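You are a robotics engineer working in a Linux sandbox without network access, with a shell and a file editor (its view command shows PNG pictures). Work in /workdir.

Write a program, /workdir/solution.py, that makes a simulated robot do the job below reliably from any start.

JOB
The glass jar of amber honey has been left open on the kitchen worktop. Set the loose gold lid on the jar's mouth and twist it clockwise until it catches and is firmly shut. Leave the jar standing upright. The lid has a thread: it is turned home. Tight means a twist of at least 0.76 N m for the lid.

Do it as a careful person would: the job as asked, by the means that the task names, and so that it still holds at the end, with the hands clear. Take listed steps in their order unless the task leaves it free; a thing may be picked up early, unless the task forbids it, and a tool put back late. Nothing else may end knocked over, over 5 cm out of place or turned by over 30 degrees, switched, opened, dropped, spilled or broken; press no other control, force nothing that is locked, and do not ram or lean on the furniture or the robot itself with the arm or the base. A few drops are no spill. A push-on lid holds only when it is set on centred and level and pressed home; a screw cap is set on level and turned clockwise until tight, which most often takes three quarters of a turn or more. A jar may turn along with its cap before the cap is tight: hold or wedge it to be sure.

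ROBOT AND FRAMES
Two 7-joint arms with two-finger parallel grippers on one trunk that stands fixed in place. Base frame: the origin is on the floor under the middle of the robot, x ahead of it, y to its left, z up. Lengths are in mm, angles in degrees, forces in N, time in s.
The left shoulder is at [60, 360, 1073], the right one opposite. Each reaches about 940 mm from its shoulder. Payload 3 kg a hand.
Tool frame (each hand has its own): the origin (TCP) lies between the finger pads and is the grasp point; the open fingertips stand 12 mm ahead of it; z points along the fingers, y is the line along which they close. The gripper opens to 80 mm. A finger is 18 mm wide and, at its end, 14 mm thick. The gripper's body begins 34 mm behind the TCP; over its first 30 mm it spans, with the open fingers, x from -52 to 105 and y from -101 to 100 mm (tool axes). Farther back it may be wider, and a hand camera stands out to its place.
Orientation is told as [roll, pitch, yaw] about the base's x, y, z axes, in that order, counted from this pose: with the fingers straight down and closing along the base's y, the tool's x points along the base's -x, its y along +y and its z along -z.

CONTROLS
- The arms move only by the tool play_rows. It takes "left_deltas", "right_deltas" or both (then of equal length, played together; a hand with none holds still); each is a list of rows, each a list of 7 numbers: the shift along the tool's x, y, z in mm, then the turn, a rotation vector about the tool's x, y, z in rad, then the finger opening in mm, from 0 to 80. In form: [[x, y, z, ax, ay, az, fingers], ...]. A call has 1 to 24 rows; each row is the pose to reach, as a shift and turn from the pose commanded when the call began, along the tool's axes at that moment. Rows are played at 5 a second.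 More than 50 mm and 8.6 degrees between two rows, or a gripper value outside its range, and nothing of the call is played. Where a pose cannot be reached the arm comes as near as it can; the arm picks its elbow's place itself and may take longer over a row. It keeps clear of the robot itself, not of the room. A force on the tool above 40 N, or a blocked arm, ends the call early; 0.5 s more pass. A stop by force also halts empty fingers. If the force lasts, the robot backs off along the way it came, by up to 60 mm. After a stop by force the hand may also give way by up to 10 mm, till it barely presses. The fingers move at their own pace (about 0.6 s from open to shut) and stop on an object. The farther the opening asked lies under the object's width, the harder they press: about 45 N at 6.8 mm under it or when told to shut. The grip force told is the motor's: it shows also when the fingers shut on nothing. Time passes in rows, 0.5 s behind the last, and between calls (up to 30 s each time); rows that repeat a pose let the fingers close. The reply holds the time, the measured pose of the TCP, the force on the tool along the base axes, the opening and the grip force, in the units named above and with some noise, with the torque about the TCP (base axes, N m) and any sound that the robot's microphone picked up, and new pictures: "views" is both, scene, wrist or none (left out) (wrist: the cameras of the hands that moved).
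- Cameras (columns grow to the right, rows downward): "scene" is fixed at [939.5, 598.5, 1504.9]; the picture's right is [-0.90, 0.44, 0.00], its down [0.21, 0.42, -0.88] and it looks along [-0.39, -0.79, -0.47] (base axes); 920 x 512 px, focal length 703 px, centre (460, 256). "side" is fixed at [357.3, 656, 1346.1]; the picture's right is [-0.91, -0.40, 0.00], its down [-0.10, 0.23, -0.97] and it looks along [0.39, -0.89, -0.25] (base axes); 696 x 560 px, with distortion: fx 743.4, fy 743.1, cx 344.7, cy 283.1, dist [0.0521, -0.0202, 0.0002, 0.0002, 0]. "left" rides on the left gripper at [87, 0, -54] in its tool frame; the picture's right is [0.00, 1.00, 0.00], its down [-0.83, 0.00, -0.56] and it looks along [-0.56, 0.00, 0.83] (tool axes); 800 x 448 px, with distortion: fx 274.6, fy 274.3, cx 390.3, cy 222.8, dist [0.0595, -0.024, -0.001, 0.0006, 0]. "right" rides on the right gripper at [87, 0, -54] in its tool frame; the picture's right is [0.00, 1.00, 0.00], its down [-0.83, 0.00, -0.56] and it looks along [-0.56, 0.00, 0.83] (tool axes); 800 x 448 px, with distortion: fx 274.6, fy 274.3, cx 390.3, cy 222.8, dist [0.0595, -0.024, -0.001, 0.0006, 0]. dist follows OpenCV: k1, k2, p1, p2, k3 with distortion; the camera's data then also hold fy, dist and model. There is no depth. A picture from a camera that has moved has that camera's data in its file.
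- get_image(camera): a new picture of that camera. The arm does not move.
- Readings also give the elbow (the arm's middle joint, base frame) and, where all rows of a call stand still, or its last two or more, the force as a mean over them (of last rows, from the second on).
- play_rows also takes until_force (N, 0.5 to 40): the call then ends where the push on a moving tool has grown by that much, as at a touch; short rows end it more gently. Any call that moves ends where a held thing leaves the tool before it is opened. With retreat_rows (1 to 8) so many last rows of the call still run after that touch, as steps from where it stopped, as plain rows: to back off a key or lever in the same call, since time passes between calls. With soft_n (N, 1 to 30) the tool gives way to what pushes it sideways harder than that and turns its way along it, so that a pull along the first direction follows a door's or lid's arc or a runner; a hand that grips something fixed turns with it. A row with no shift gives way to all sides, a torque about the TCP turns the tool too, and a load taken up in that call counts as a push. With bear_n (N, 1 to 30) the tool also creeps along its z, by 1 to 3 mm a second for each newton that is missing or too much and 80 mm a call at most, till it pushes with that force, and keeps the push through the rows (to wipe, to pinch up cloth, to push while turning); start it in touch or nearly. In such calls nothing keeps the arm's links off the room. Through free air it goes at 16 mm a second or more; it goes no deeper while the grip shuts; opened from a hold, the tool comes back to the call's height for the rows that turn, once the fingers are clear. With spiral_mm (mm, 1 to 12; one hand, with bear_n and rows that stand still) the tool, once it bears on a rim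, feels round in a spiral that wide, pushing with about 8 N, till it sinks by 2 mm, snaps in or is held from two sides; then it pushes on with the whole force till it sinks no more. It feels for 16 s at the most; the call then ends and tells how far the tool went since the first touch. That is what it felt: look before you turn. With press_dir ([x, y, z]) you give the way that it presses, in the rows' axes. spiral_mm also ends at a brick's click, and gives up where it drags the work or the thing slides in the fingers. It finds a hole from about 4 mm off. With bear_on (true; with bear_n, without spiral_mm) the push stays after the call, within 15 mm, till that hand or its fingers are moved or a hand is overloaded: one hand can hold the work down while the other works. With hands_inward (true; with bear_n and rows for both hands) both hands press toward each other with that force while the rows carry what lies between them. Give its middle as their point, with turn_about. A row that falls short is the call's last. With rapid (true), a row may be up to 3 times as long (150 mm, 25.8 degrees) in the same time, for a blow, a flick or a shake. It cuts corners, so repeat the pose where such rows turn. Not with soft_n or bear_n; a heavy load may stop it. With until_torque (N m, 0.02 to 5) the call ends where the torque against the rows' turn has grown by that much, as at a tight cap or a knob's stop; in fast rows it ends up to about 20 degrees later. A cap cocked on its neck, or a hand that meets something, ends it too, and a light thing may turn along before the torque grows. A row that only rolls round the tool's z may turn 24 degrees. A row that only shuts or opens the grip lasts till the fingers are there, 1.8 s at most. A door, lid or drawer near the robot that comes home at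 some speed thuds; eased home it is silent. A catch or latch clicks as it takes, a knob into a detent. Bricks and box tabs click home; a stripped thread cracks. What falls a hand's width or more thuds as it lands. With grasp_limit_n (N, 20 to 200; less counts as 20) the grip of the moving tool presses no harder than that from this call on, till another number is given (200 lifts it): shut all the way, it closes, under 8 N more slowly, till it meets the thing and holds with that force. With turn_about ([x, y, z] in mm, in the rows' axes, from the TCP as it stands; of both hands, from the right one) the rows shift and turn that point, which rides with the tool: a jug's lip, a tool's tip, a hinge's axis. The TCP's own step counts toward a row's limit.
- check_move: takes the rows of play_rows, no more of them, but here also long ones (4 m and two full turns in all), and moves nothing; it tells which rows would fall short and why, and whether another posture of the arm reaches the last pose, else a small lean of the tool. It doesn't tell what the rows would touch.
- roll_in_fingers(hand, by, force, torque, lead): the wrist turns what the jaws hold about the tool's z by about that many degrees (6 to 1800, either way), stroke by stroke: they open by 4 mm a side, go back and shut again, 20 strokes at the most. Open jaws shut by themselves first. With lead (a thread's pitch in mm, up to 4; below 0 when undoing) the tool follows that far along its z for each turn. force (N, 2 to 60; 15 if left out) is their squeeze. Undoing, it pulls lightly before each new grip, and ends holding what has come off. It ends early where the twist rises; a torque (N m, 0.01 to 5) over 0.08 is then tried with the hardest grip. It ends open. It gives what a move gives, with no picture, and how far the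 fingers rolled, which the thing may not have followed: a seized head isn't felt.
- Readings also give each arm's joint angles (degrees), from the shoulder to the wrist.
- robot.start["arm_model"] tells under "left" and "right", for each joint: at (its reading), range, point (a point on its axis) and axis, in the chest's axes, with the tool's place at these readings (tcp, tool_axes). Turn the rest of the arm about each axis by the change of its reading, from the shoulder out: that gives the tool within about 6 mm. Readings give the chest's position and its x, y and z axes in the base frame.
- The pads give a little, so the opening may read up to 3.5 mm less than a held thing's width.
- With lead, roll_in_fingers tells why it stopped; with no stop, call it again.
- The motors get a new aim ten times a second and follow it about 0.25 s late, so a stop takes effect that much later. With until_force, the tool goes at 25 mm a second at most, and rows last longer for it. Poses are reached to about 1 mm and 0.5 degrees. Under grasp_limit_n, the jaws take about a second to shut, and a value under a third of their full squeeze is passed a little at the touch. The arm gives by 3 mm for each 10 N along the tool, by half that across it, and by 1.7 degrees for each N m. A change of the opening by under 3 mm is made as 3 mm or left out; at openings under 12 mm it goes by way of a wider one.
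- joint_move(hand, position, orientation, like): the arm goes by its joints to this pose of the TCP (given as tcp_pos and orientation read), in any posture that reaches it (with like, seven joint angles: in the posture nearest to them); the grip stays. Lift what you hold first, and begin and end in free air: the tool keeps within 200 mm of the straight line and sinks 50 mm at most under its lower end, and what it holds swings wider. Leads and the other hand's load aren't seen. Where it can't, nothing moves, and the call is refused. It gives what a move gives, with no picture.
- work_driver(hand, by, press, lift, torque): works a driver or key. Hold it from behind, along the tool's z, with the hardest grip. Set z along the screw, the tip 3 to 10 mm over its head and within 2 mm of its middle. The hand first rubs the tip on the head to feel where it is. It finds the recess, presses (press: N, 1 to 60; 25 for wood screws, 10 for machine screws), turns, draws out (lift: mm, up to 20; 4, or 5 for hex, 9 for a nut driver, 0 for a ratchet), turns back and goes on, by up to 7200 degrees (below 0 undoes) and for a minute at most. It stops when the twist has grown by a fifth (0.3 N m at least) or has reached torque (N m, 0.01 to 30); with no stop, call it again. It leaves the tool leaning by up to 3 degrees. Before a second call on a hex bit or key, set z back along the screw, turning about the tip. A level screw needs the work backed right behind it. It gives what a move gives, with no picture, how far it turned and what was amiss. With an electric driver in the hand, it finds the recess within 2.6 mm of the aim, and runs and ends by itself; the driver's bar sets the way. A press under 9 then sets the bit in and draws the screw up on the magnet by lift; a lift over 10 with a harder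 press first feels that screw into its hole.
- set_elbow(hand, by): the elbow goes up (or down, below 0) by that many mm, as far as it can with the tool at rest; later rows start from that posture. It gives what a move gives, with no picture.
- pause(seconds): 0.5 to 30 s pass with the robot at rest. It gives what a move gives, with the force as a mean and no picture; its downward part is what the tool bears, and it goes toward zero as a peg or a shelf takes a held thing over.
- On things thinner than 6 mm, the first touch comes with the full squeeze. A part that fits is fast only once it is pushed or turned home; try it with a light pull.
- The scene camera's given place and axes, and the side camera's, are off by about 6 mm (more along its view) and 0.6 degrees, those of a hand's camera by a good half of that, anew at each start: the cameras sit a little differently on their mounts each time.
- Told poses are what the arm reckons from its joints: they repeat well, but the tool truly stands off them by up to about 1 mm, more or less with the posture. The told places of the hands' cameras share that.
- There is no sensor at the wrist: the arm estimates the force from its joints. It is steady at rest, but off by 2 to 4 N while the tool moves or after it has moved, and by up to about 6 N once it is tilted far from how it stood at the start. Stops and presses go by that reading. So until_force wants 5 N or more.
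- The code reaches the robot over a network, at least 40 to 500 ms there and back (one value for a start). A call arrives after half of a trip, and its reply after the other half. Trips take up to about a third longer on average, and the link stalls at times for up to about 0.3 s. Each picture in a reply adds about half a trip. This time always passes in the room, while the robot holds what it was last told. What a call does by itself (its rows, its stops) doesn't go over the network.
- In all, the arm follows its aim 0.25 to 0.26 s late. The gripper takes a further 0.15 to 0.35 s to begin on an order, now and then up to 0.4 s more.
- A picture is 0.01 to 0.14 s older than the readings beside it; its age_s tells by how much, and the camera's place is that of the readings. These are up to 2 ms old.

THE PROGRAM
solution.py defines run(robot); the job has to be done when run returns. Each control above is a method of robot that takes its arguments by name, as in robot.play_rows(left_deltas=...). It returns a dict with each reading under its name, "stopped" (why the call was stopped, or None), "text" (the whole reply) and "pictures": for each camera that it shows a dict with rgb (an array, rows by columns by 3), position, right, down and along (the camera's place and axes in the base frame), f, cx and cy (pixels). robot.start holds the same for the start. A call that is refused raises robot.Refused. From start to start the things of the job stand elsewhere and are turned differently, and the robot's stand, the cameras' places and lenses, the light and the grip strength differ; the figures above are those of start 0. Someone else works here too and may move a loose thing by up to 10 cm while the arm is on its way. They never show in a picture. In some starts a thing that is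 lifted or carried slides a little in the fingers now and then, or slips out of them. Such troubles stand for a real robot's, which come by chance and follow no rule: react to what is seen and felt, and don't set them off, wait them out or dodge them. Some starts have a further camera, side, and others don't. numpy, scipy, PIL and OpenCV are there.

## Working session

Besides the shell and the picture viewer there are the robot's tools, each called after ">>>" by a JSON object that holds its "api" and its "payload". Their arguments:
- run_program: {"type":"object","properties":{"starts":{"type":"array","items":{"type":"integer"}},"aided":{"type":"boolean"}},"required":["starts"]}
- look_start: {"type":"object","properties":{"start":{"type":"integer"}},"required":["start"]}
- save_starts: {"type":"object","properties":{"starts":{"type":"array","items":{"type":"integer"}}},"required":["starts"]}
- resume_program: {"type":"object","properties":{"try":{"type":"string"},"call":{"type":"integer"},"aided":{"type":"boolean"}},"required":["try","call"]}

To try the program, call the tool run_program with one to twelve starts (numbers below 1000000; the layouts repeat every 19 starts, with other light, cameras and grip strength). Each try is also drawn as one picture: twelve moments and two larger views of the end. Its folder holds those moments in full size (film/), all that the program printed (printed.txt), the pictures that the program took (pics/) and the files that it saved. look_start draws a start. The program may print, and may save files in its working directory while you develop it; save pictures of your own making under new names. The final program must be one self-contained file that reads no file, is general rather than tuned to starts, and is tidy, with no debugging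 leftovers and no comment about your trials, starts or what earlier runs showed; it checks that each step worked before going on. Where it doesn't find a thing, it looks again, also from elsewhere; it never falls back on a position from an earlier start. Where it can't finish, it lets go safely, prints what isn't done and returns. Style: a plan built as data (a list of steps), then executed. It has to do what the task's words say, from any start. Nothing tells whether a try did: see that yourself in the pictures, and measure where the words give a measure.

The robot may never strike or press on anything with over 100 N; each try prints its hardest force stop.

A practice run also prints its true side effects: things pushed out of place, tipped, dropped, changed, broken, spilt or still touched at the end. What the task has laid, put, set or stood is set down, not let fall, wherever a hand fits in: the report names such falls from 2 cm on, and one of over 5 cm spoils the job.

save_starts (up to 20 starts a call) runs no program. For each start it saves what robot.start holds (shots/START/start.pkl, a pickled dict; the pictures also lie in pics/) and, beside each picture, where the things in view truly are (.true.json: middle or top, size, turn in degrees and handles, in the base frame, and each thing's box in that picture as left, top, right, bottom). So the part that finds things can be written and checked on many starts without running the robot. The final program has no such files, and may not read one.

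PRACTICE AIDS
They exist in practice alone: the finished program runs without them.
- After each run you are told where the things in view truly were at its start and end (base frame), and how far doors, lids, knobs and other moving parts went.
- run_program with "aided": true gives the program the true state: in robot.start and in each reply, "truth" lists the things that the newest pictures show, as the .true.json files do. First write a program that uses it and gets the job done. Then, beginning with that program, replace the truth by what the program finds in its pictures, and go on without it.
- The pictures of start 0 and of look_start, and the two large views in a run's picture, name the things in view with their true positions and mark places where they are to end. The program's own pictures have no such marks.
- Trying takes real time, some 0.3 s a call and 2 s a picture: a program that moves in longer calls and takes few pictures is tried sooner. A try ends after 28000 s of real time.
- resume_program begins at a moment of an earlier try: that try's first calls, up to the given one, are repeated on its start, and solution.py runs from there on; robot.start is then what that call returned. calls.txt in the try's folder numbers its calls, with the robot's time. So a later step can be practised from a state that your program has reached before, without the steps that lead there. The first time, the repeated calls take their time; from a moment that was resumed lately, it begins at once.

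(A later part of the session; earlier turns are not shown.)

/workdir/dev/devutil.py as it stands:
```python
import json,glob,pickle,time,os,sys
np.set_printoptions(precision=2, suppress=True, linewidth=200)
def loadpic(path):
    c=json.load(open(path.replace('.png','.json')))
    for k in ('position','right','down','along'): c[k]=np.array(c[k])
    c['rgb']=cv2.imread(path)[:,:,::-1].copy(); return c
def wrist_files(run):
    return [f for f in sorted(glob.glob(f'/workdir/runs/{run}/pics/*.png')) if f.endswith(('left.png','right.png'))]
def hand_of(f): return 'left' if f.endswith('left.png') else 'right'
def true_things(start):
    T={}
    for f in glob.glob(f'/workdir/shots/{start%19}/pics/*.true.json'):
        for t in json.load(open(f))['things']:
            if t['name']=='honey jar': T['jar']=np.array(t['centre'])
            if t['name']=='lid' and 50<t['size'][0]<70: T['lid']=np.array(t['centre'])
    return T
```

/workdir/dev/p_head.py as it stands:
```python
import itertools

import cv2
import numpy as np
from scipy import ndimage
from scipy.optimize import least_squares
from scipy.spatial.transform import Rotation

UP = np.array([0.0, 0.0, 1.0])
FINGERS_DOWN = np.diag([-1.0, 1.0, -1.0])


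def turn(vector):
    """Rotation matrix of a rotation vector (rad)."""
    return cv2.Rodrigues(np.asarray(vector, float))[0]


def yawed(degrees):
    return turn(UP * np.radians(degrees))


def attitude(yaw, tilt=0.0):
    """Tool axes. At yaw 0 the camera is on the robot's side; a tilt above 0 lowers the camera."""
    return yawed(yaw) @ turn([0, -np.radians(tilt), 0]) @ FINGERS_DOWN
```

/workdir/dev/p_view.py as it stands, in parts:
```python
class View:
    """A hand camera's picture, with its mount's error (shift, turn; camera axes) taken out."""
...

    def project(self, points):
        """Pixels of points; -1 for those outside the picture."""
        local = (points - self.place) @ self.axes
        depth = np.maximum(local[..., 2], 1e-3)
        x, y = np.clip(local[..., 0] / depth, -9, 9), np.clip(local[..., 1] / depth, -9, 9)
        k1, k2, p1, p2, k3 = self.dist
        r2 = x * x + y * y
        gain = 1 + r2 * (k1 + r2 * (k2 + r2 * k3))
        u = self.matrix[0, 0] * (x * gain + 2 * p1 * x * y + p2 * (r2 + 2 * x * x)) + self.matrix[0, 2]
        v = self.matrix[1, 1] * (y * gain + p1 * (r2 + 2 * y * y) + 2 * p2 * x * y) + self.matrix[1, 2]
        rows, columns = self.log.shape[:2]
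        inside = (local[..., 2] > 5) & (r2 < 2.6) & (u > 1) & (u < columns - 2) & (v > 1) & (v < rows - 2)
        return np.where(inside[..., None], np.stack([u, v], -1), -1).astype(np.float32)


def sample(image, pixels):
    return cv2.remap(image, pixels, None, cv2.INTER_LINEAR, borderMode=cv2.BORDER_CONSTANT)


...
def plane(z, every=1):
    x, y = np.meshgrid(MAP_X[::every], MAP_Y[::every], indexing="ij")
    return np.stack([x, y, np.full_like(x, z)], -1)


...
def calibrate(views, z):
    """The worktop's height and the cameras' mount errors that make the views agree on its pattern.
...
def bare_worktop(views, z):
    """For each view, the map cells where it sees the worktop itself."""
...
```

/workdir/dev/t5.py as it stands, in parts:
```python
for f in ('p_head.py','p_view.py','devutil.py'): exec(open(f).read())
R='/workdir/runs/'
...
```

View /workdir/dev/a.png

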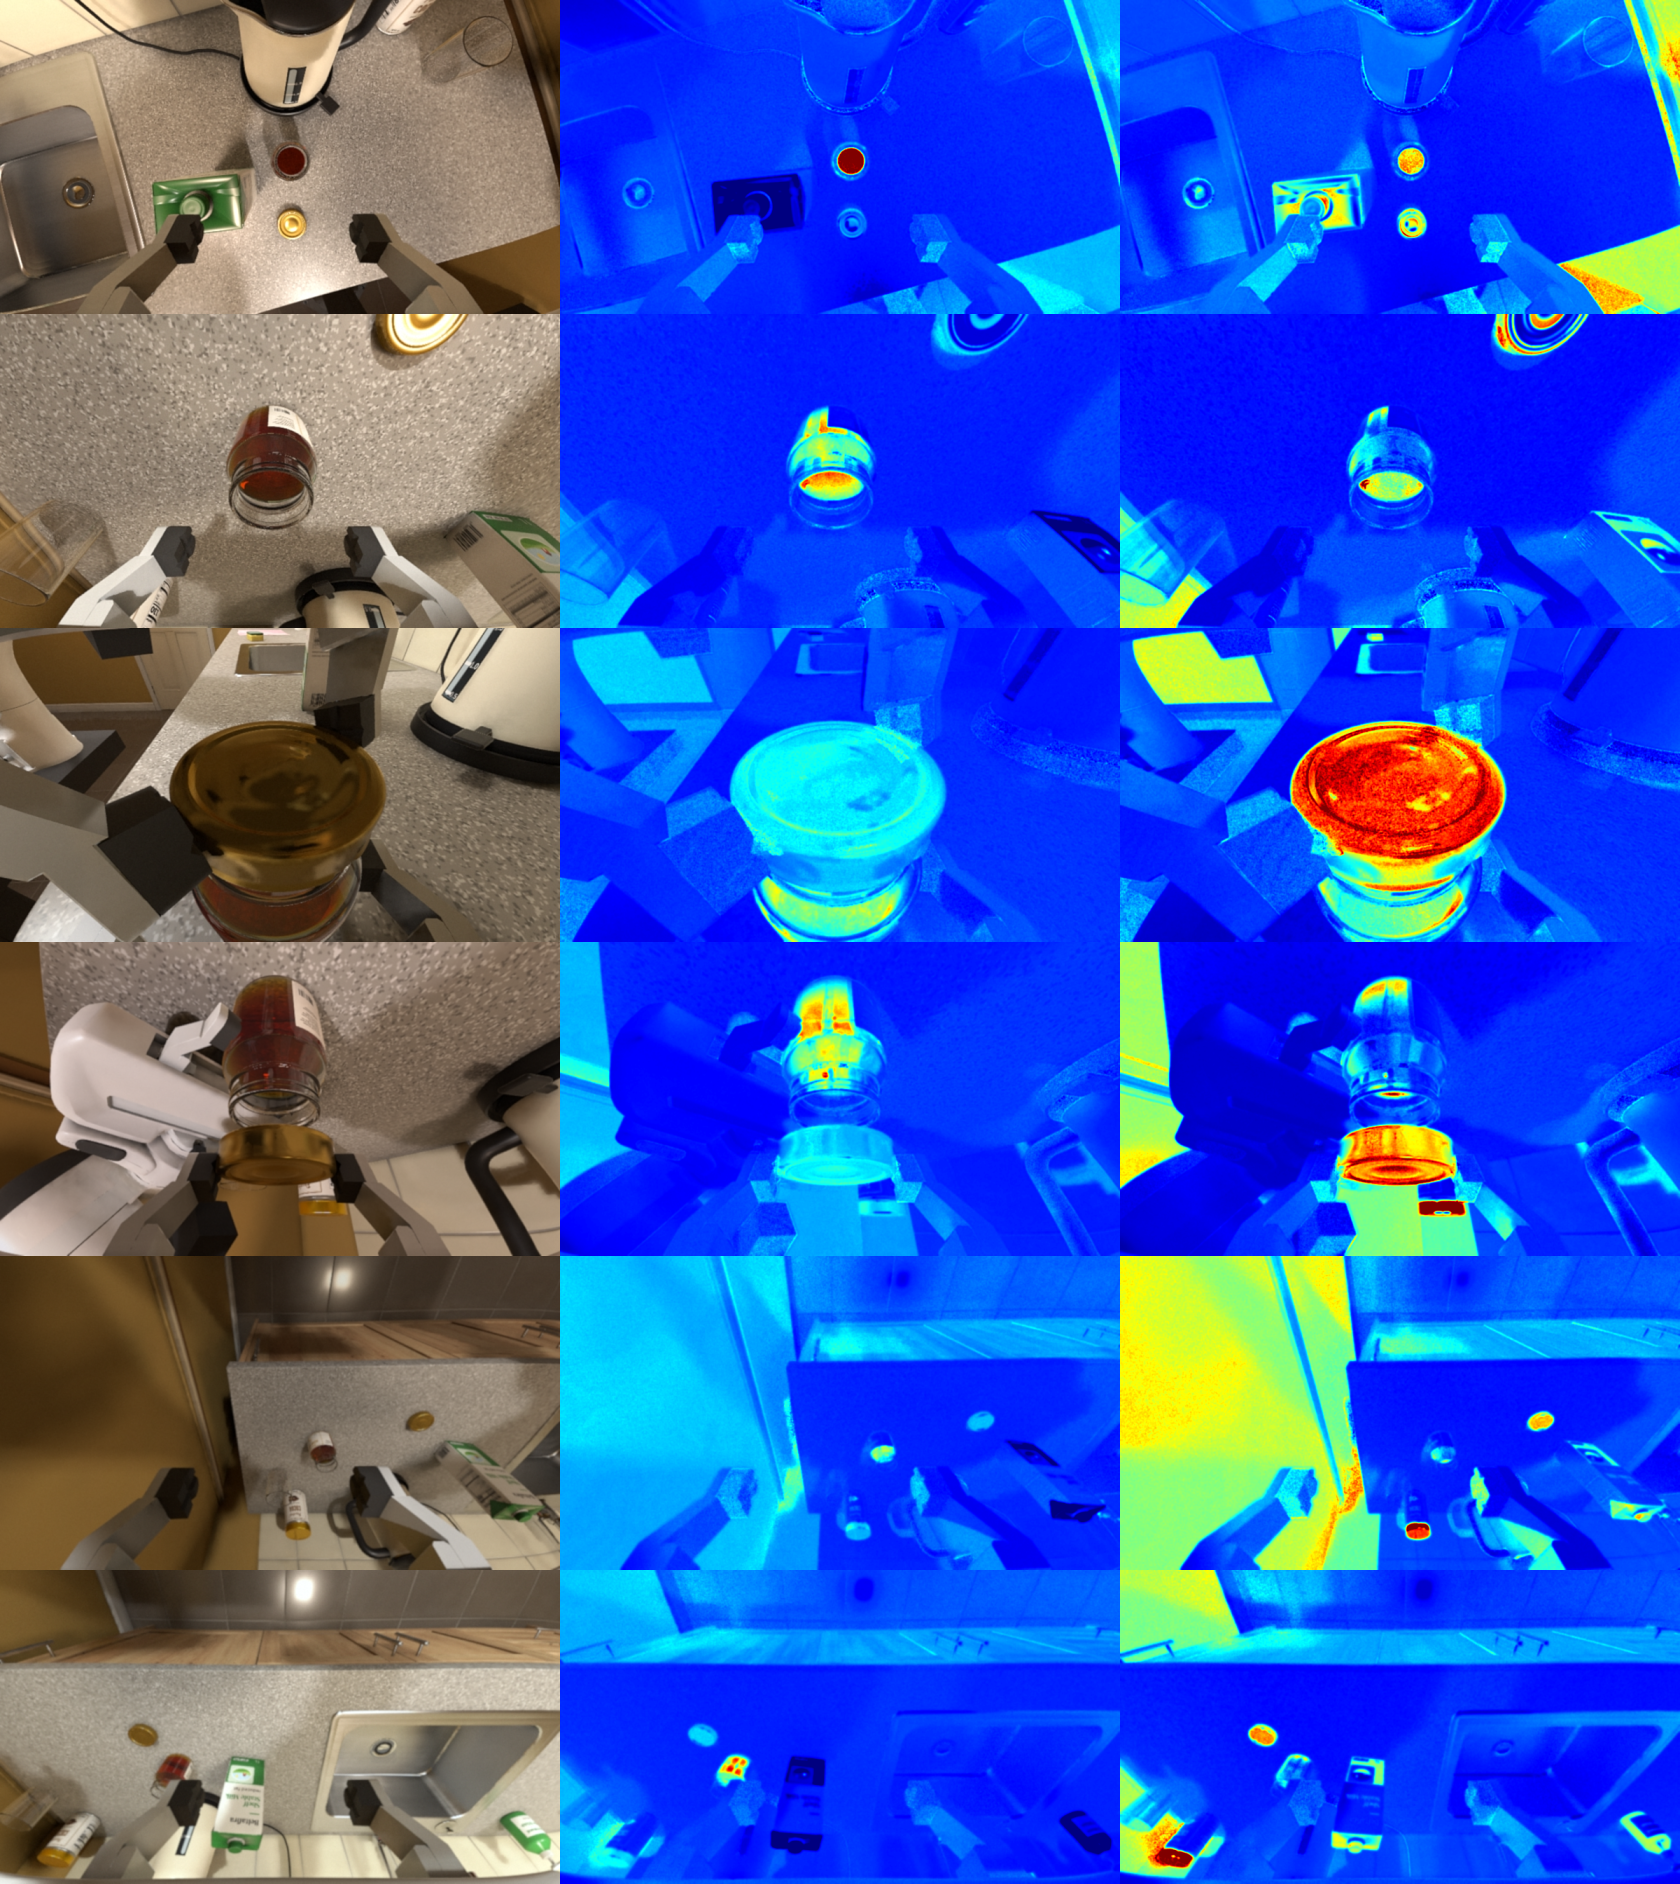

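```bash
cd /workdir/dev; cat > p_fit.py <<'E'

# Shapes: circles (radius, height over the thing's foot) whose hull is fitted, and the View map that shows it.
Shape = namedtuple("Shape", "rings tint")
LID = Shape([(29.7, 0.0), (29.7, 12.0), (28.0, 14.0)], "gold")
JAR = Shape([(31.0, 4.0), (33.0, 8.0), (33.0, 59.0)], "amber")
RIM = Shape([(27.5, 94.5), (26.5, 96.0)], "dark")


def outline(view, shape, foot, axes=np.eye(3), count=120):
    """Points on a shape's silhouette, and the directions that lead out of it across the line of sight."""
    angle = np.linspace(0, 2 * np.pi, 72, endpoint=False)
    points = foot + np.concatenate([np.c_[r * np.cos(angle), r * np.sin(angle), np.full(72, h)]
                                    for r, h in shape.rings]) @ axes.T
    sight = unit(points.mean(0) - view.place)
    across = np.linalg.svd(sight[None])[2][1:]
    flat = (points - view.place) @ across.T / ((points - view.place) @ sight)[:, None]
    corners = cv2.convexHull((1e3 * flat).astype(np.float32), returnPoints=False).ravel()
    corners = np.r_[corners, corners[0]]
    run = np.r_[0, np.cumsum(np.linalg.norm(np.diff(flat[corners], axis=0), axis=1))]
    marks = np.linspace(0, run[-1], count, endpoint=False)
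    edge = np.stack([np.interp(marks, run, points[corners, k]) for k in range(3)], 1)
    out = unit(np.cross(np.roll(edge, -1, 0) - np.roll(edge, 1, 0), edge - view.place))
    return edge, out * np.sign(np.sum(out * (edge - edge.mean(0))))


def contrast(view, shape, edge, out, gap):
    """How much more of the shape's tint lies just inside these edge points than just outside."""
    inner, outer = view.project(edge - gap * out), view.project(edge + gap * out)
    tint = view.tint[shape.tint]
    return (sample(tint, inner) - sample(tint, outer)) * (inner[..., 0] >= 0) * (outer[..., 0] >= 0)


def fit(views, shape, foot, moves=LEVEL, span=12.0):
    """Fit a shape's outline. `moves` lists the shifts and turns (6-vectors) that it is free to make.

    Returns its foot, its axes and the share of the outline that lies on a clear edge, view by view.
    """
    axes = np.eye(3)
    for stride in (span / 6, span / 24):
        steps = np.array(list(itertools.product(*[range(-6, 7) if stride > span / 7 else range(-4, 5)] * 2)))
        shifts = np.c_[steps * stride, np.zeros(len(steps))]
        total = 0
        for view in views:
            edge, out = outline(view, shape, foot)
            gap = max(stride, 2 * view.grain_size(foot))
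            total = total + contrast(view, shape, edge + shifts[:, None], out, gap).sum(1)
        foot = foot + shifts[np.argmax(total)]
    for reach in (3.0, 2.0, 1.2, 0.8, 0.8):
        slopes, offsets, weights = [], [], []
        for view in views:
            edge, out = outline(view, shape, foot, axes)
            pixel = view.grain_size(foot)
            along = np.linspace(-1, 1, 41) * max(reach, 2.5 * pixel)
            profile = contrast(view, shape, edge + along[:, None, None] * out, out, 1.5 * pixel)
            profile = ndimage.gaussian_filter(profile, (1.0, 0.6), mode=("nearest", "wrap"))
            best = profile.argmax(0)
            offsets.append(along[best])
            weights.append(np.clip(profile.max(0) / 0.12 - 0.4, 0, 1) * (best > 0) * (best < 40)
                           / (1 + (3 * along[best] / along[-1]) ** 2) ** 2)
            slopes.append(np.c_[out, np.cross(edge - foot, out)] @ moves.T)
        slope, offset, weight = map(np.concatenate, (slopes, offsets, weights))
        step = np.linalg.solve(slope.T @ (slope * weight[:, None]) + 0.05 * np.eye(len(moves)),
                               slope.T @ (offset * weight)) @ moves
        foot, axes = foot + step[:3], turn(step[3:]) @ axes
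    return foot, axes, np.array([np.mean(w > 0.3) for w in weights])


def search(views, shape, z, region):
    """Foot of the best match for a shape that stands on the map cells `region`, and how sure that is."""
    height = shape.rings[-1][1] - 3
    cells = plane(z + height, 2)
    votes = sum(sample(view.tint[shape.tint], view.project(cells)) for view in views) / len(views)
    votes = cv2.GaussianBlur(votes, (0, 0), 4) * region[::2, ::2]
    peaks = np.argwhere((votes == ndimage.maximum_filter(votes, 11)) & (votes > 0.04))
    best, sure = None, 0.0
    for i, j in sorted(peaks, key=lambda peak: -votes[tuple(peak)])[:5]:
        foot, _, shares = fit(views, shape, cells[i, j] - height * UP, span=36)
        share = np.sort(shares)[len(shares) // 2:].mean()
        if share > sure:
            best, sure = foot, share
    return best, sure

E
python3 - <<'E'
s=open('p_head.py').read()
s=s.replace('import itertools\n','import itertools\nfrom collections import namedtuple\n').replace('from scipy.optimize import least_squares\n','')
s=s.replace('''

def turn(''','''LEVEL = np.eye(6)[:2]


def unit(vectors):
    return vectors / np.linalg.norm(vectors, axis=-1, keepdims=True)


def turn(''',1)
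open('p_head.py','w').write(s)
s=open('p_view.py').read()
s=s.replace('''    def project(self''','''    def set_white(self, white):
        """Maps of how gold, how amber and how dark each pixel is; `white` is the worktop's colour."""
        soft = cv2.GaussianBlur(self.log, (0, 0), 0.6) - white
        red, yellow = soft[..., 0] - soft[..., 1], soft[..., 1] - soft[..., 2]
        gold = yellow - 1.5 * np.maximum(red - 0.35, 0) + 3 * np.minimum(red + 0.05, 0)
        self.tint = {"gold": np.clip(gold, 0, 0.8), "amber": np.clip(red - 0.3 * yellow, 0, 0.5),
                     "dark": -0.6 * soft.mean(2)}

    def grain_size(self, point):
        """The width of a pixel at a point, in mm."""
        return np.linalg.norm(point - self.place) / self.matrix[0, 0]

    def project(self''')
open('p_view.py','w').write(s)
E
cat >> devutil.py <<'E'
def white_of(v,z=910):
    px=v.project(plane(z,5)[20:70,15:75]); s=sample(v.log,px)[px[...,0]>=0]
    s=s[abs(s[:,1]-s[:,2]-0.15)<0.15]
    return np.median(s-s.mean(1,keepdims=True),0).astype(np.float32)
def draw(v,shape,foot,axes=np.eye(3),size=300,im=None):
    e,o=outline(v,shape,foot,axes); px=v.project(e); px=px[px[:,0]>=0]
    if not len(px): return np.zeros((size,size,3),np.uint8)
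    c=(px.max(0)+px.min(0))/2; s=size/(np.ptp(px,axis=0).max()*1.5+10)
    M=np.array([[s,0,size/2-s*c[0]],[0,s,size/2-s*c[1]]])
    im=cv2.warpAffine(v.picture['rgb'][:,:,::-1],M,(size,size),flags=cv2.INTER_CUBIC)
    for p in px[::2]*s+M[:,2]: cv2.circle(im,tuple(np.round(p).astype(int)),1,(0,255,0),-1)
    return im
def tile(ims,cols):
    ims=list(ims)
    while len(ims)%cols: ims.append(np.zeros_like(ims[0]))
    return np.vstack([np.hstack(ims[k:k+cols]) for k in range(0,len(ims),cols)])
E
cat > t6.py <<'E'
for f in ('p_head.py','p_view.py','p_fit.py','devutil.py'): exec(open(f).read())
ims=[]
for run,st in (('007_start3',3),('007_start14',14),('007_start0',0)):
    V=[View(hand_of(f),loadpic(f),np.zeros(6)) for f in wrist_files(run)]
    z,m=calibrate(V,905); T=true_things(st)
    seen=bare_worktop(V,z); region=ndimage.binary_dilation(np.sum(seen,0)>=4,iterations=25)
    for v in V: v.set_white(white_of(v))
    print(np.array([white_of(v) for v in V]).T)
    for name,shape in (('lid',LID),('jar',JAR)):
        t=time.time(); foot,sure=search(V,shape,z,region)
        print(run,name,foot[:2]-T[name][:2],sure.round(2),time.time()-t)
        S=[search([v],shape,z,region) for v in V]
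        print('   ',*[(None if f is None else (f[:2]-T[name][:2]).round(1).tolist(),round(float(s),2)) for f,s in S])
        if name=='jar': ims+=[draw(v,shape,foot,size=190) for v in V]
cv2.imwrite('a.png',tile(ims,10))
E
python3 t6.py
```

```text
[[ 0.13  0.12  0.14  0.12  0.13  0.11  0.13  0.11  0.14  0.12]
 [ 0.01  0.01  0.01  0.01  0.    0.01  0.    0.01  0.01  0.01]
 [-0.14 -0.13 -0.14 -0.13 -0.13 -0.12 -0.14 -0.12 -0.15 -0.13]]
007_start3 lid [1.39 1.07] 0.64 0.37351155281066895
    ([549.8, -468.0], 0.56) ([1.8, 0.1], 0.69) ([2.0, 1.9], 0.47) ([1.8, 0.3], 0.67) ([409.2, -571.5], 0.43) ([0.9, 1.9], 0.61) ([3.6, 0.1], 0.38) ([-65.8, -558.8], 0.31) ([1.0, 1.5], 0.53) ([1.6, 1.2], 0.68)
007_start3 jar [-1.98 -0.51] 0.23 0.4715392589569092
    ([-7.7, 2.9], 0.31) ([-10.4, -7.1], 0.23) ([-8.7, -4.5], 0.21) ([-10.9, -7.4], 0.3) ([3.7, 8.3], 0.22) ([-3.7, -5.3], 0.17) ([3.1, 5.6], 0.25) ([-2.0, 28.0], 0.26) ([-2.3, -2.2], 0.26) ([-5.1, -3.6], 0.15)
[[ 0.15  0.11  0.16  0.12  0.15  0.11  0.16  0.12  0.16  0.13]
 [ 0.    0.    0.    0.    0.   -0.    0.   -0.    0.01  0.  ]
 [-0.15 -0.11 -0.16 -0.12 -0.15 -0.11 -0.16 -0.11 -0.17 -0.13]]
007_start14 lid [ 1.15 -0.37] 0.64 0.40244102478027344
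    ([-0.4, -0.6], 0.67) ([1.7, 0.2], 0.68) ([1.8, 0.5], 0.56) ([1.3, 1.2], 0.55) ([1.0, -0.8], 0.65) ([0.8, 2.1], 0.63) ([0.2, -2.4], 0.4) ([514.6, -431.3], 0.28) ([-0.3, -0.8], 0.66) ([1.6, 0.3], 0.66)
007_start14 jar [-1.64  1.2 ] 0.16 0.45822906494140625
    ([30.6, -35.3], 0.28) ([-36.8, -61.0], 0.11) ([-9.1, 1.6], 0.32) ([-8.4, -3.7], 0.29) ([-334.1, 201.4], 0.17) ([-0.2, 2.6], 0.19) ([-1.4, 6.6], 0.33) ([-0.8, -9.9], 0.3) ([-8.4, 4.4], 0.21) ([6.7, 4.1], 0.31)
[[ 0.13  0.13  0.14  0.14  0.13  0.13  0.13  0.13  0.14  0.13]
 [ 0.01  0.01  0.02  0.02  0.01  0.01  0.01  0.01  0.02  0.01]
 [-0.14 -0.14 -0.16 -0.16 -0.14 -0.14 -0.14 -0.14 -0.15 -0.15]]
007_start0 lid [ 0.59 -0.37] 0.51 0.4288034439086914
    ([2.5, -0.3], 0.47) ([1.3, 0.4], 0.51) ([1.2, -3.0], 0.44) ([2.2, -0.4], 0.5) ([-1.7, -2.2], 0.65) ([0.1, 1.1], 0.62) ([1.1, 1.4], 0.42) ([-41.7, -468.6], 0.38) ([-1.0, -2.0], 0.54) ([0.9, -0.1], 0.57)
007_start0 jar [-0.5   0.18] 0.32 0.4102926254272461
    ([-3.5, 7.6], 0.36) ([-1.8, -1.3], 0.4) ([9.8, -2.4], 0.29) ([-7.9, -4.3], 0.23) ([-1.2, -6.5], 0.42) ([0.6, 26.9], 0.29) ([-3.0, -1.6], 0.35) ([6.3, -4.2], 0.26) ([1.8, -2.1], 0.39) ([-1.0, -0.9], 0.33)
```

View /workdir/dev/a.png

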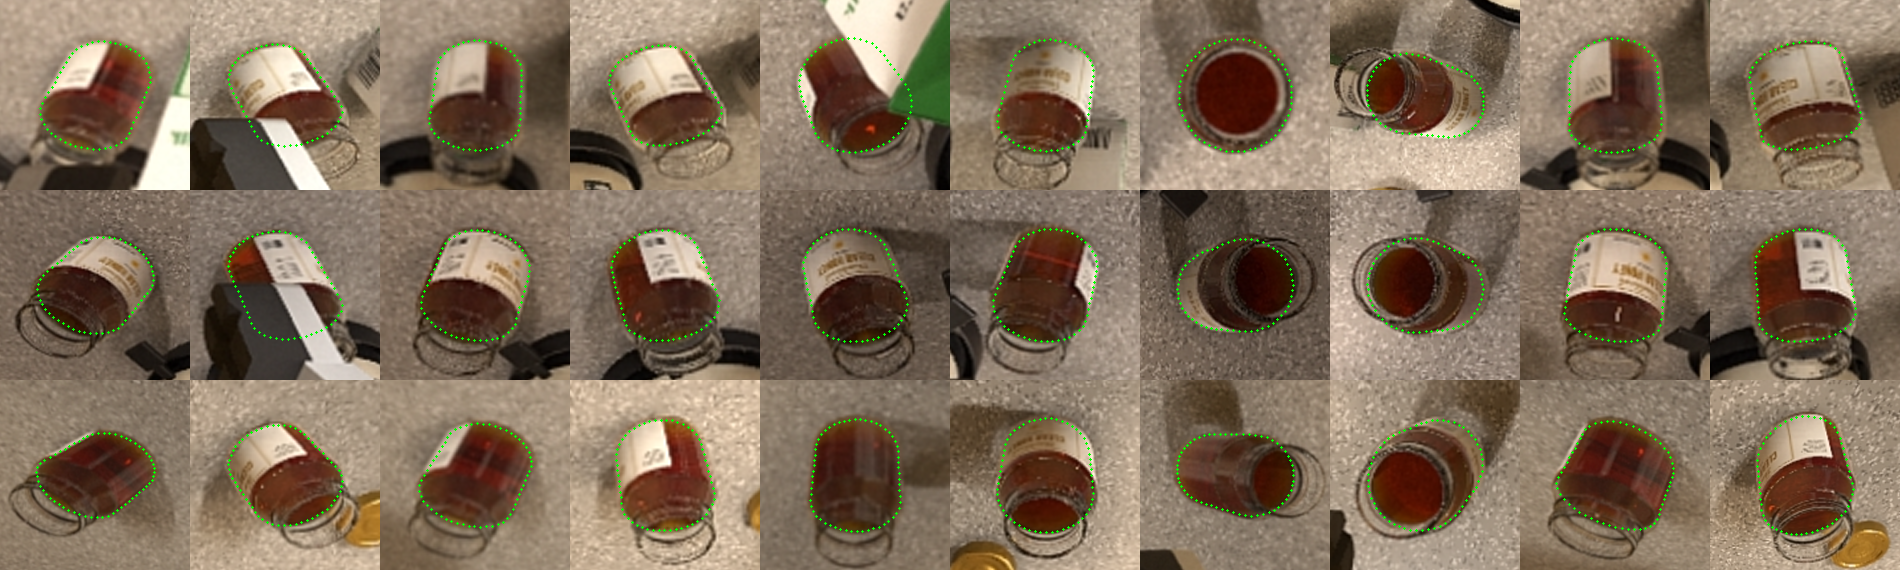

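```bash
cd /workdir; ls -la . dev runs; cat dev/p_head.py dev/p_view.py
```

```text
.:
total 15732
drwxr-xr-x  7 agent agent    4096 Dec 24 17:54 .
drwxr-xr-x 22 root  root     4096 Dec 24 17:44 ..
drwxr-xr-x  2 agent agent    4096 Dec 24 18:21 dev
-rw-r--r--  1 agent agent 4158830 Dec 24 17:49 m_left.png
-rw-r--r--  1 agent agent 3924199 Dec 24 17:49 m_right.png
-rw-r--r--  1 agent agent 4147670 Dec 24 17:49 m_scene.png
-rw-r--r--  1 agent agent 3823544 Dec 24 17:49 m_side.png
drwxr-xr-x  2 agent agent    4096 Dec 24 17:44 pics
drwxr-xr-x 10 agent agent    4096 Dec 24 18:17 runs
drwxr-xr-x 21 agent agent    4096 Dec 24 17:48 shots
-rw-r--r--  1 agent agent    9182 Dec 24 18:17 solution.py
drwxr-xr-x  3 agent agent    4096 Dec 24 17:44 start0
-rw-r--r--  1 agent agent     694 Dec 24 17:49 summ.py

dev:
total 5360
drwxr-xr-x 2 agent agent    4096 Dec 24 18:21 .
drwxr-xr-x 7 agent agent    4096 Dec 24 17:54 ..
-rw-r--r-- 1 agent agent 1802558 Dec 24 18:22 a.png
-rw-r--r-- 1 agent agent 3576598 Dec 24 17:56 b.png
-rw-r--r-- 1 agent agent    1297 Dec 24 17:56 camutil.py
-rw-r--r-- 1 agent agent    1718 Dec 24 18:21 devutil.py
-rw-r--r-- 1 agent agent    1329 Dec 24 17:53 e1.py
-rw-r--r-- 1 agent agent    2550 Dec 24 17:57 e2.py
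-rw-r--r-- 1 agent agent     762 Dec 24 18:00 e3.py
-rw-r--r-- 1 agent agent     528 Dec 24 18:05 e4.py
-rw-r--r-- 1 agent agent     656 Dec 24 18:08 e5.py
-rw-r--r-- 1 agent agent    1035 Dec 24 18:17 e6.py
-rw-r--r-- 1 agent agent    1419 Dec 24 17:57 kin.py
-rw-r--r-- 1 agent agent    3668 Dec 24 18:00 lib0.py
-rw-r--r-- 1 agent agent     635 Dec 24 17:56 mont.py
-rw-r--r-- 1 agent agent    4534 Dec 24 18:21 p_fit.py
-rw-r--r-- 1 agent agent     735 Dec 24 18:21 p_head.py
-rw-r--r-- 1 agent agent    1744 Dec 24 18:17 p_robot0.py
-rw-r--r-- 1 agent agent    7656 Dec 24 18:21 p_view.py
-rw-r--r-- 1 agent agent     795 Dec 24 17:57 t1.py
-rw-r--r-- 1 agent agent     549 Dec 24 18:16 t2.py
-rw-r--r-- 1 agent agent    1287 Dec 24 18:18 t3.py
-rw-r--r-- 1 agent agent    1151 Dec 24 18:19 t4.py
-rw-r--r-- 1 agent agent     996 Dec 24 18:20 t5.py
-rw-r--r-- 1 agent agent     909 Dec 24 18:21 t6.py

runs:
total 40
drwxr-xr-x 10 agent agent 4096 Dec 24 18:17 .
drwxr-xr-x  7 agent agent 4096 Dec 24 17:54 ..
drwxr-xr-x  4 agent agent 4096 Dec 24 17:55 002_start5
drwxr-xr-x  4 agent agent 4096 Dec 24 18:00 003_start18
drwxr-xr-x  4 agent agent 4096 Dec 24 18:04 004_start18
drwxr-xr-x  4 agent agent 4096 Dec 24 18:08 005_start18
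drwxr-xr-x  4 agent agent 4096 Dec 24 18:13 006_start18
drwxr-xr-x  4 agent agent 4096 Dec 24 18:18 007_start0
drwxr-xr-x  4 agent agent 4096 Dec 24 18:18 007_start14
drwxr-xr-x  4 agent agent 4096 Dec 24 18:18 007_start3
import itertools
from collections import namedtuple

import cv2
import numpy as np
from scipy import ndimage
from scipy.spatial.transform import Rotation

UP = np.array([0.0, 0.0, 1.0])
FINGERS_DOWN = np.diag([-1.0, 1.0, -1.0])
LEVEL = np.eye(6)[:2]


def unit(vectors):
    return vectors / np.linalg.norm(vectors, axis=-1, keepdims=True)


def turn(vector):
    """Rotation matrix of a rotation vector (rad)."""
    return cv2.Rodrigues(np.asarray(vector, float))[0]


def yawed(degrees):
    return turn(UP * np.radians(degrees))


def attitude(yaw, tilt=0.0):
    """Tool axes. At yaw 0 the camera is on the robot's side; a tilt above 0 lowers the camera."""
    return yawed(yaw) @ turn([0, -np.radians(tilt), 0]) @ FINGERS_DOWN


class View:
    """A hand camera's picture, with its mount's error (shift, turn; camera axes) taken out."""

    def __init__(self, hand, picture, mount):
        self.hand, self.picture = hand, picture
        self.told = np.array([picture[k] for k in ("right", "down", "along")], float).T
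        self.matrix = np.array([[picture["f"], 0, picture["cx"]],
                                [0, picture.get("fy", picture["f"]), picture["cy"]], [0, 0, 1.0]])
        self.dist = np.array(picture.get("dist", np.zeros(5)), float)
        self.log = np.log(picture["rgb"].astype(np.float32) + 6)
        self.set_mount(mount)

    def set_mount(self, mount):
        self.place = self.picture["position"] + self.told @ mount[:3]
        self.axes = self.told @ turn(np.radians(mount[3:]))

    def set_white(self, white):
        """Maps of how gold, how amber and how dark each pixel is; `white` is the worktop's colour."""
        soft = cv2.GaussianBlur(self.log, (0, 0), 0.6) - white
        red, yellow = soft[..., 0] - soft[..., 1], soft[..., 1] - soft[..., 2]
        gold = yellow - 1.5 * np.maximum(red - 0.35, 0) + 3 * np.minimum(red + 0.05, 0)
        self.tint = {"gold": np.clip(gold, 0, 0.8), "amber": np.clip(red - 0.3 * yellow, 0, 0.5),
                     "dark": -0.6 * soft.mean(2)}

    def grain_size(self, point):
        """The width of a pixel at a point, in mm."""
        return np.linalg.norm(point - self.place) / self.matrix[0, 0]

    def project(self, points):
        """Pixels of points; -1 for those outside the picture."""
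        local = (points - self.place) @ self.axes
        depth = np.maximum(local[..., 2], 1e-3)
        x, y = np.clip(local[..., 0] / depth, -9, 9), np.clip(local[..., 1] / depth, -9, 9)
        k1, k2, p1, p2, k3 = self.dist
        r2 = x * x + y * y
        gain = 1 + r2 * (k1 + r2 * (k2 + r2 * k3))
        u = self.matrix[0, 0] * (x * gain + 2 * p1 * x * y + p2 * (r2 + 2 * x * x)) + self.matrix[0, 2]
        v = self.matrix[1, 1] * (y * gain + p1 * (r2 + 2 * y * y) + 2 * p2 * x * y) + self.matrix[1, 2]
        rows, columns = self.log.shape[:2]
        inside = (local[..., 2] > 5) & (r2 < 2.6) & (u > 1) & (u < columns - 2) & (v > 1) & (v < rows - 2)
        return np.where(inside[..., None], np.stack([u, v], -1), -1).astype(np.float32)


def sample(image, pixels):
    return cv2.remap(image, pixels, None, cv2.INTER_LINEAR, borderMode=cv2.BORDER_CONSTANT)


CELL = 2.0
MAP_X, MAP_Y = np.arange(340, 1260, CELL), np.arange(-460, 460, CELL)


def plane(z, every=1):
    x, y = np.meshgrid(MAP_X[::every], MAP_Y[::every], indexing="ij")
    return np.stack([x, y, np.full_like(x, z)], -1)


def grain(view, z):
    """The fine pattern that a view shows on the level plane at z, as a map; 0 where unseen."""
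    pixels = view.project(plane(z))
    grey = sample(view.log.mean(2), pixels)
    band = cv2.GaussianBlur(grey, (0, 0), 0.8) - cv2.GaussianBlur(grey, (0, 0), 2.2)
    band /= np.sqrt(cv2.GaussianBlur(band * band, (0, 0), 2.0) + 1e-5)
    return band * ndimage.minimum_filter(pixels[..., 0] >= 0, 5)


def same_spots(first, second, reach, half=11, pitch=24):
    """Places (x, y) in two grain maps that show the same spot."""
    found, edge = [], half + reach
    for i, j in itertools.product(*(range(edge, n - edge, pitch) for n in first.shape)):
        patch = first[i - half:i + half + 1, j - half:j + half + 1]
        if not patch.all() or not second[i, j]:
            continue
        score = cv2.matchTemplate(second[i - edge:i + edge + 1, j - edge:j + edge + 1], patch, cv2.TM_CCOEFF_NORMED)
        a, b = np.unravel_index(score.argmax(), score.shape)
        if score[a, b] < 0.6 or min(a, b) == 0 or max(a, b) == 2 * reach or (score > 0.7 * score[a, b]).sum() > 12:
            continue
        fine = [0.5 * (s[0] - s[2]) / (s[0] - 2 * s[1] + s[2]) for s in (score[a - 1:a + 2, b], score[a, b - 1:b + 2])]
        here = np.array([MAP_X[i], MAP_Y[j]])
        found.append([here, here + CELL * (np.array([a, b]) + fine - reach)])
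    return np.array(found).reshape(-1, 2, 2)


def rough_height(first, second):
    """Height of the level surface on which two views agree most."""
    heights = np.arange(780.0, 1050.0, 15.0)
    counts = [len(same_spots(grain(first, z), grain(second, z), 6, pitch=36)) for z in heights]
    return heights[np.argmax(ndimage.gaussian_filter1d(np.array(counts, float), 0.7))], max(counts)


def calibrate(views, z):
    """The worktop's height and the cameras' mount errors that make the views agree on its pattern.

    Unknowns: the height, six numbers for each mount, and six more for each view's own small error.
    """
    spread = np.r_[50.0, np.tile([3, 3, 3, 0.4, 0.4, 0.4], 2), np.tile([0.5, 0.5, 0.5, 0.06, 0.06, 0.06], len(views))]
    columns = [np.r_[0, 1 + 6 * (view.hand == "right") + np.arange(6), 13 + 6 * k + np.arange(6)]
               for k, view in enumerate(views)]
    guess = np.zeros(len(spread))

    def landing(k, rays, own):
        """Where rays of view k meet the worktop, for the unknowns `own` of that view."""
        views[k].set_mount(own[1:7] + own[7:])
        rays = rays @ views[k].axes.T
        return (views[k].place[:2] + rays[:, :2] * (z + own[0] - views[k].place[2]) / rays[:, 2:]).ravel()

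    for reach in (10, 3):
        height = z + guess[0]
        maps = [grain(view, height) for view in views]
        pairs = []
        for pair in itertools.combinations(range(len(views)), 2):
            spots = same_spots(maps[pair[0]], maps[pair[1]], reach)
            spots = np.concatenate([spots, np.full((len(spots), 2, 1), height)], 2)
            pairs.append([(k, (spots[:, n] - views[k].place) @ views[k].axes) for n, k in enumerate(pair)])
        for _ in range(4):
            normal, pull = np.diag(spread ** -2), -guess / spread ** 2
            for pair in pairs:
                gap, slope = 0, np.zeros((2 * len(pair[0][1]), len(guess)))
                for sign, (k, rays) in zip((1, -1), pair):
                    own = guess[columns[k]]
                    here = landing(k, rays, own)
                    gap = gap + sign * here
                    slope[:, columns[k]] += sign * np.array([landing(k, rays, own + d) - here
                                                             for d in 0.01 * np.eye(13)]).T / 0.01
                weight = 1 / (1 + (gap / 1.5) ** 2)
                normal, pull = normal + slope.T @ (slope * weight[:, None]), pull - slope.T @ (gap * weight)
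            guess = guess + np.linalg.solve(normal, pull)
        for k, view in enumerate(views):
            view.set_mount(guess[columns[k]][1:7] + guess[columns[k]][7:])
    DBG.update(own=guess[13:].reshape(-1,6), sd=np.sqrt(np.diag(np.linalg.inv(normal)))[:13], res=np.concatenate([landing(p[0][0],p[0][1],guess[columns[p[0][0]]])-landing(p[1][0],p[1][1],guess[columns[p[1][0]]]) for p in pairs]))
    return z + guess[0], {"left": guess[1:7], "right": guess[7:13]}

DBG={}
def bare_worktop(views, z):
    """For each view, the map cells where it sees the worktop itself."""
    maps = [grain(view, z) for view in views]
    seen = [np.zeros(m.shape, bool) for m in maps]
    for i, j in itertools.combinations(range(len(views)), 2):
        agree = cv2.GaussianBlur(maps[i] * maps[j], (0, 0), 4.0) > 0.45
        agree = ndimage.binary_opening(agree, np.ones((3, 3)), iterations=3)
        seen[i] |= agree
        seen[j] |= agree
    return seen


def front_edge(seen):
    """The x at which the worktop begins."""
    width = ndimage.minimum_filter1d(np.any(seen, 0).sum(1), 31, origin=-15) * CELL
    return MAP_X[np.argmax(width > 150)] if width.max() > 150 else None
```

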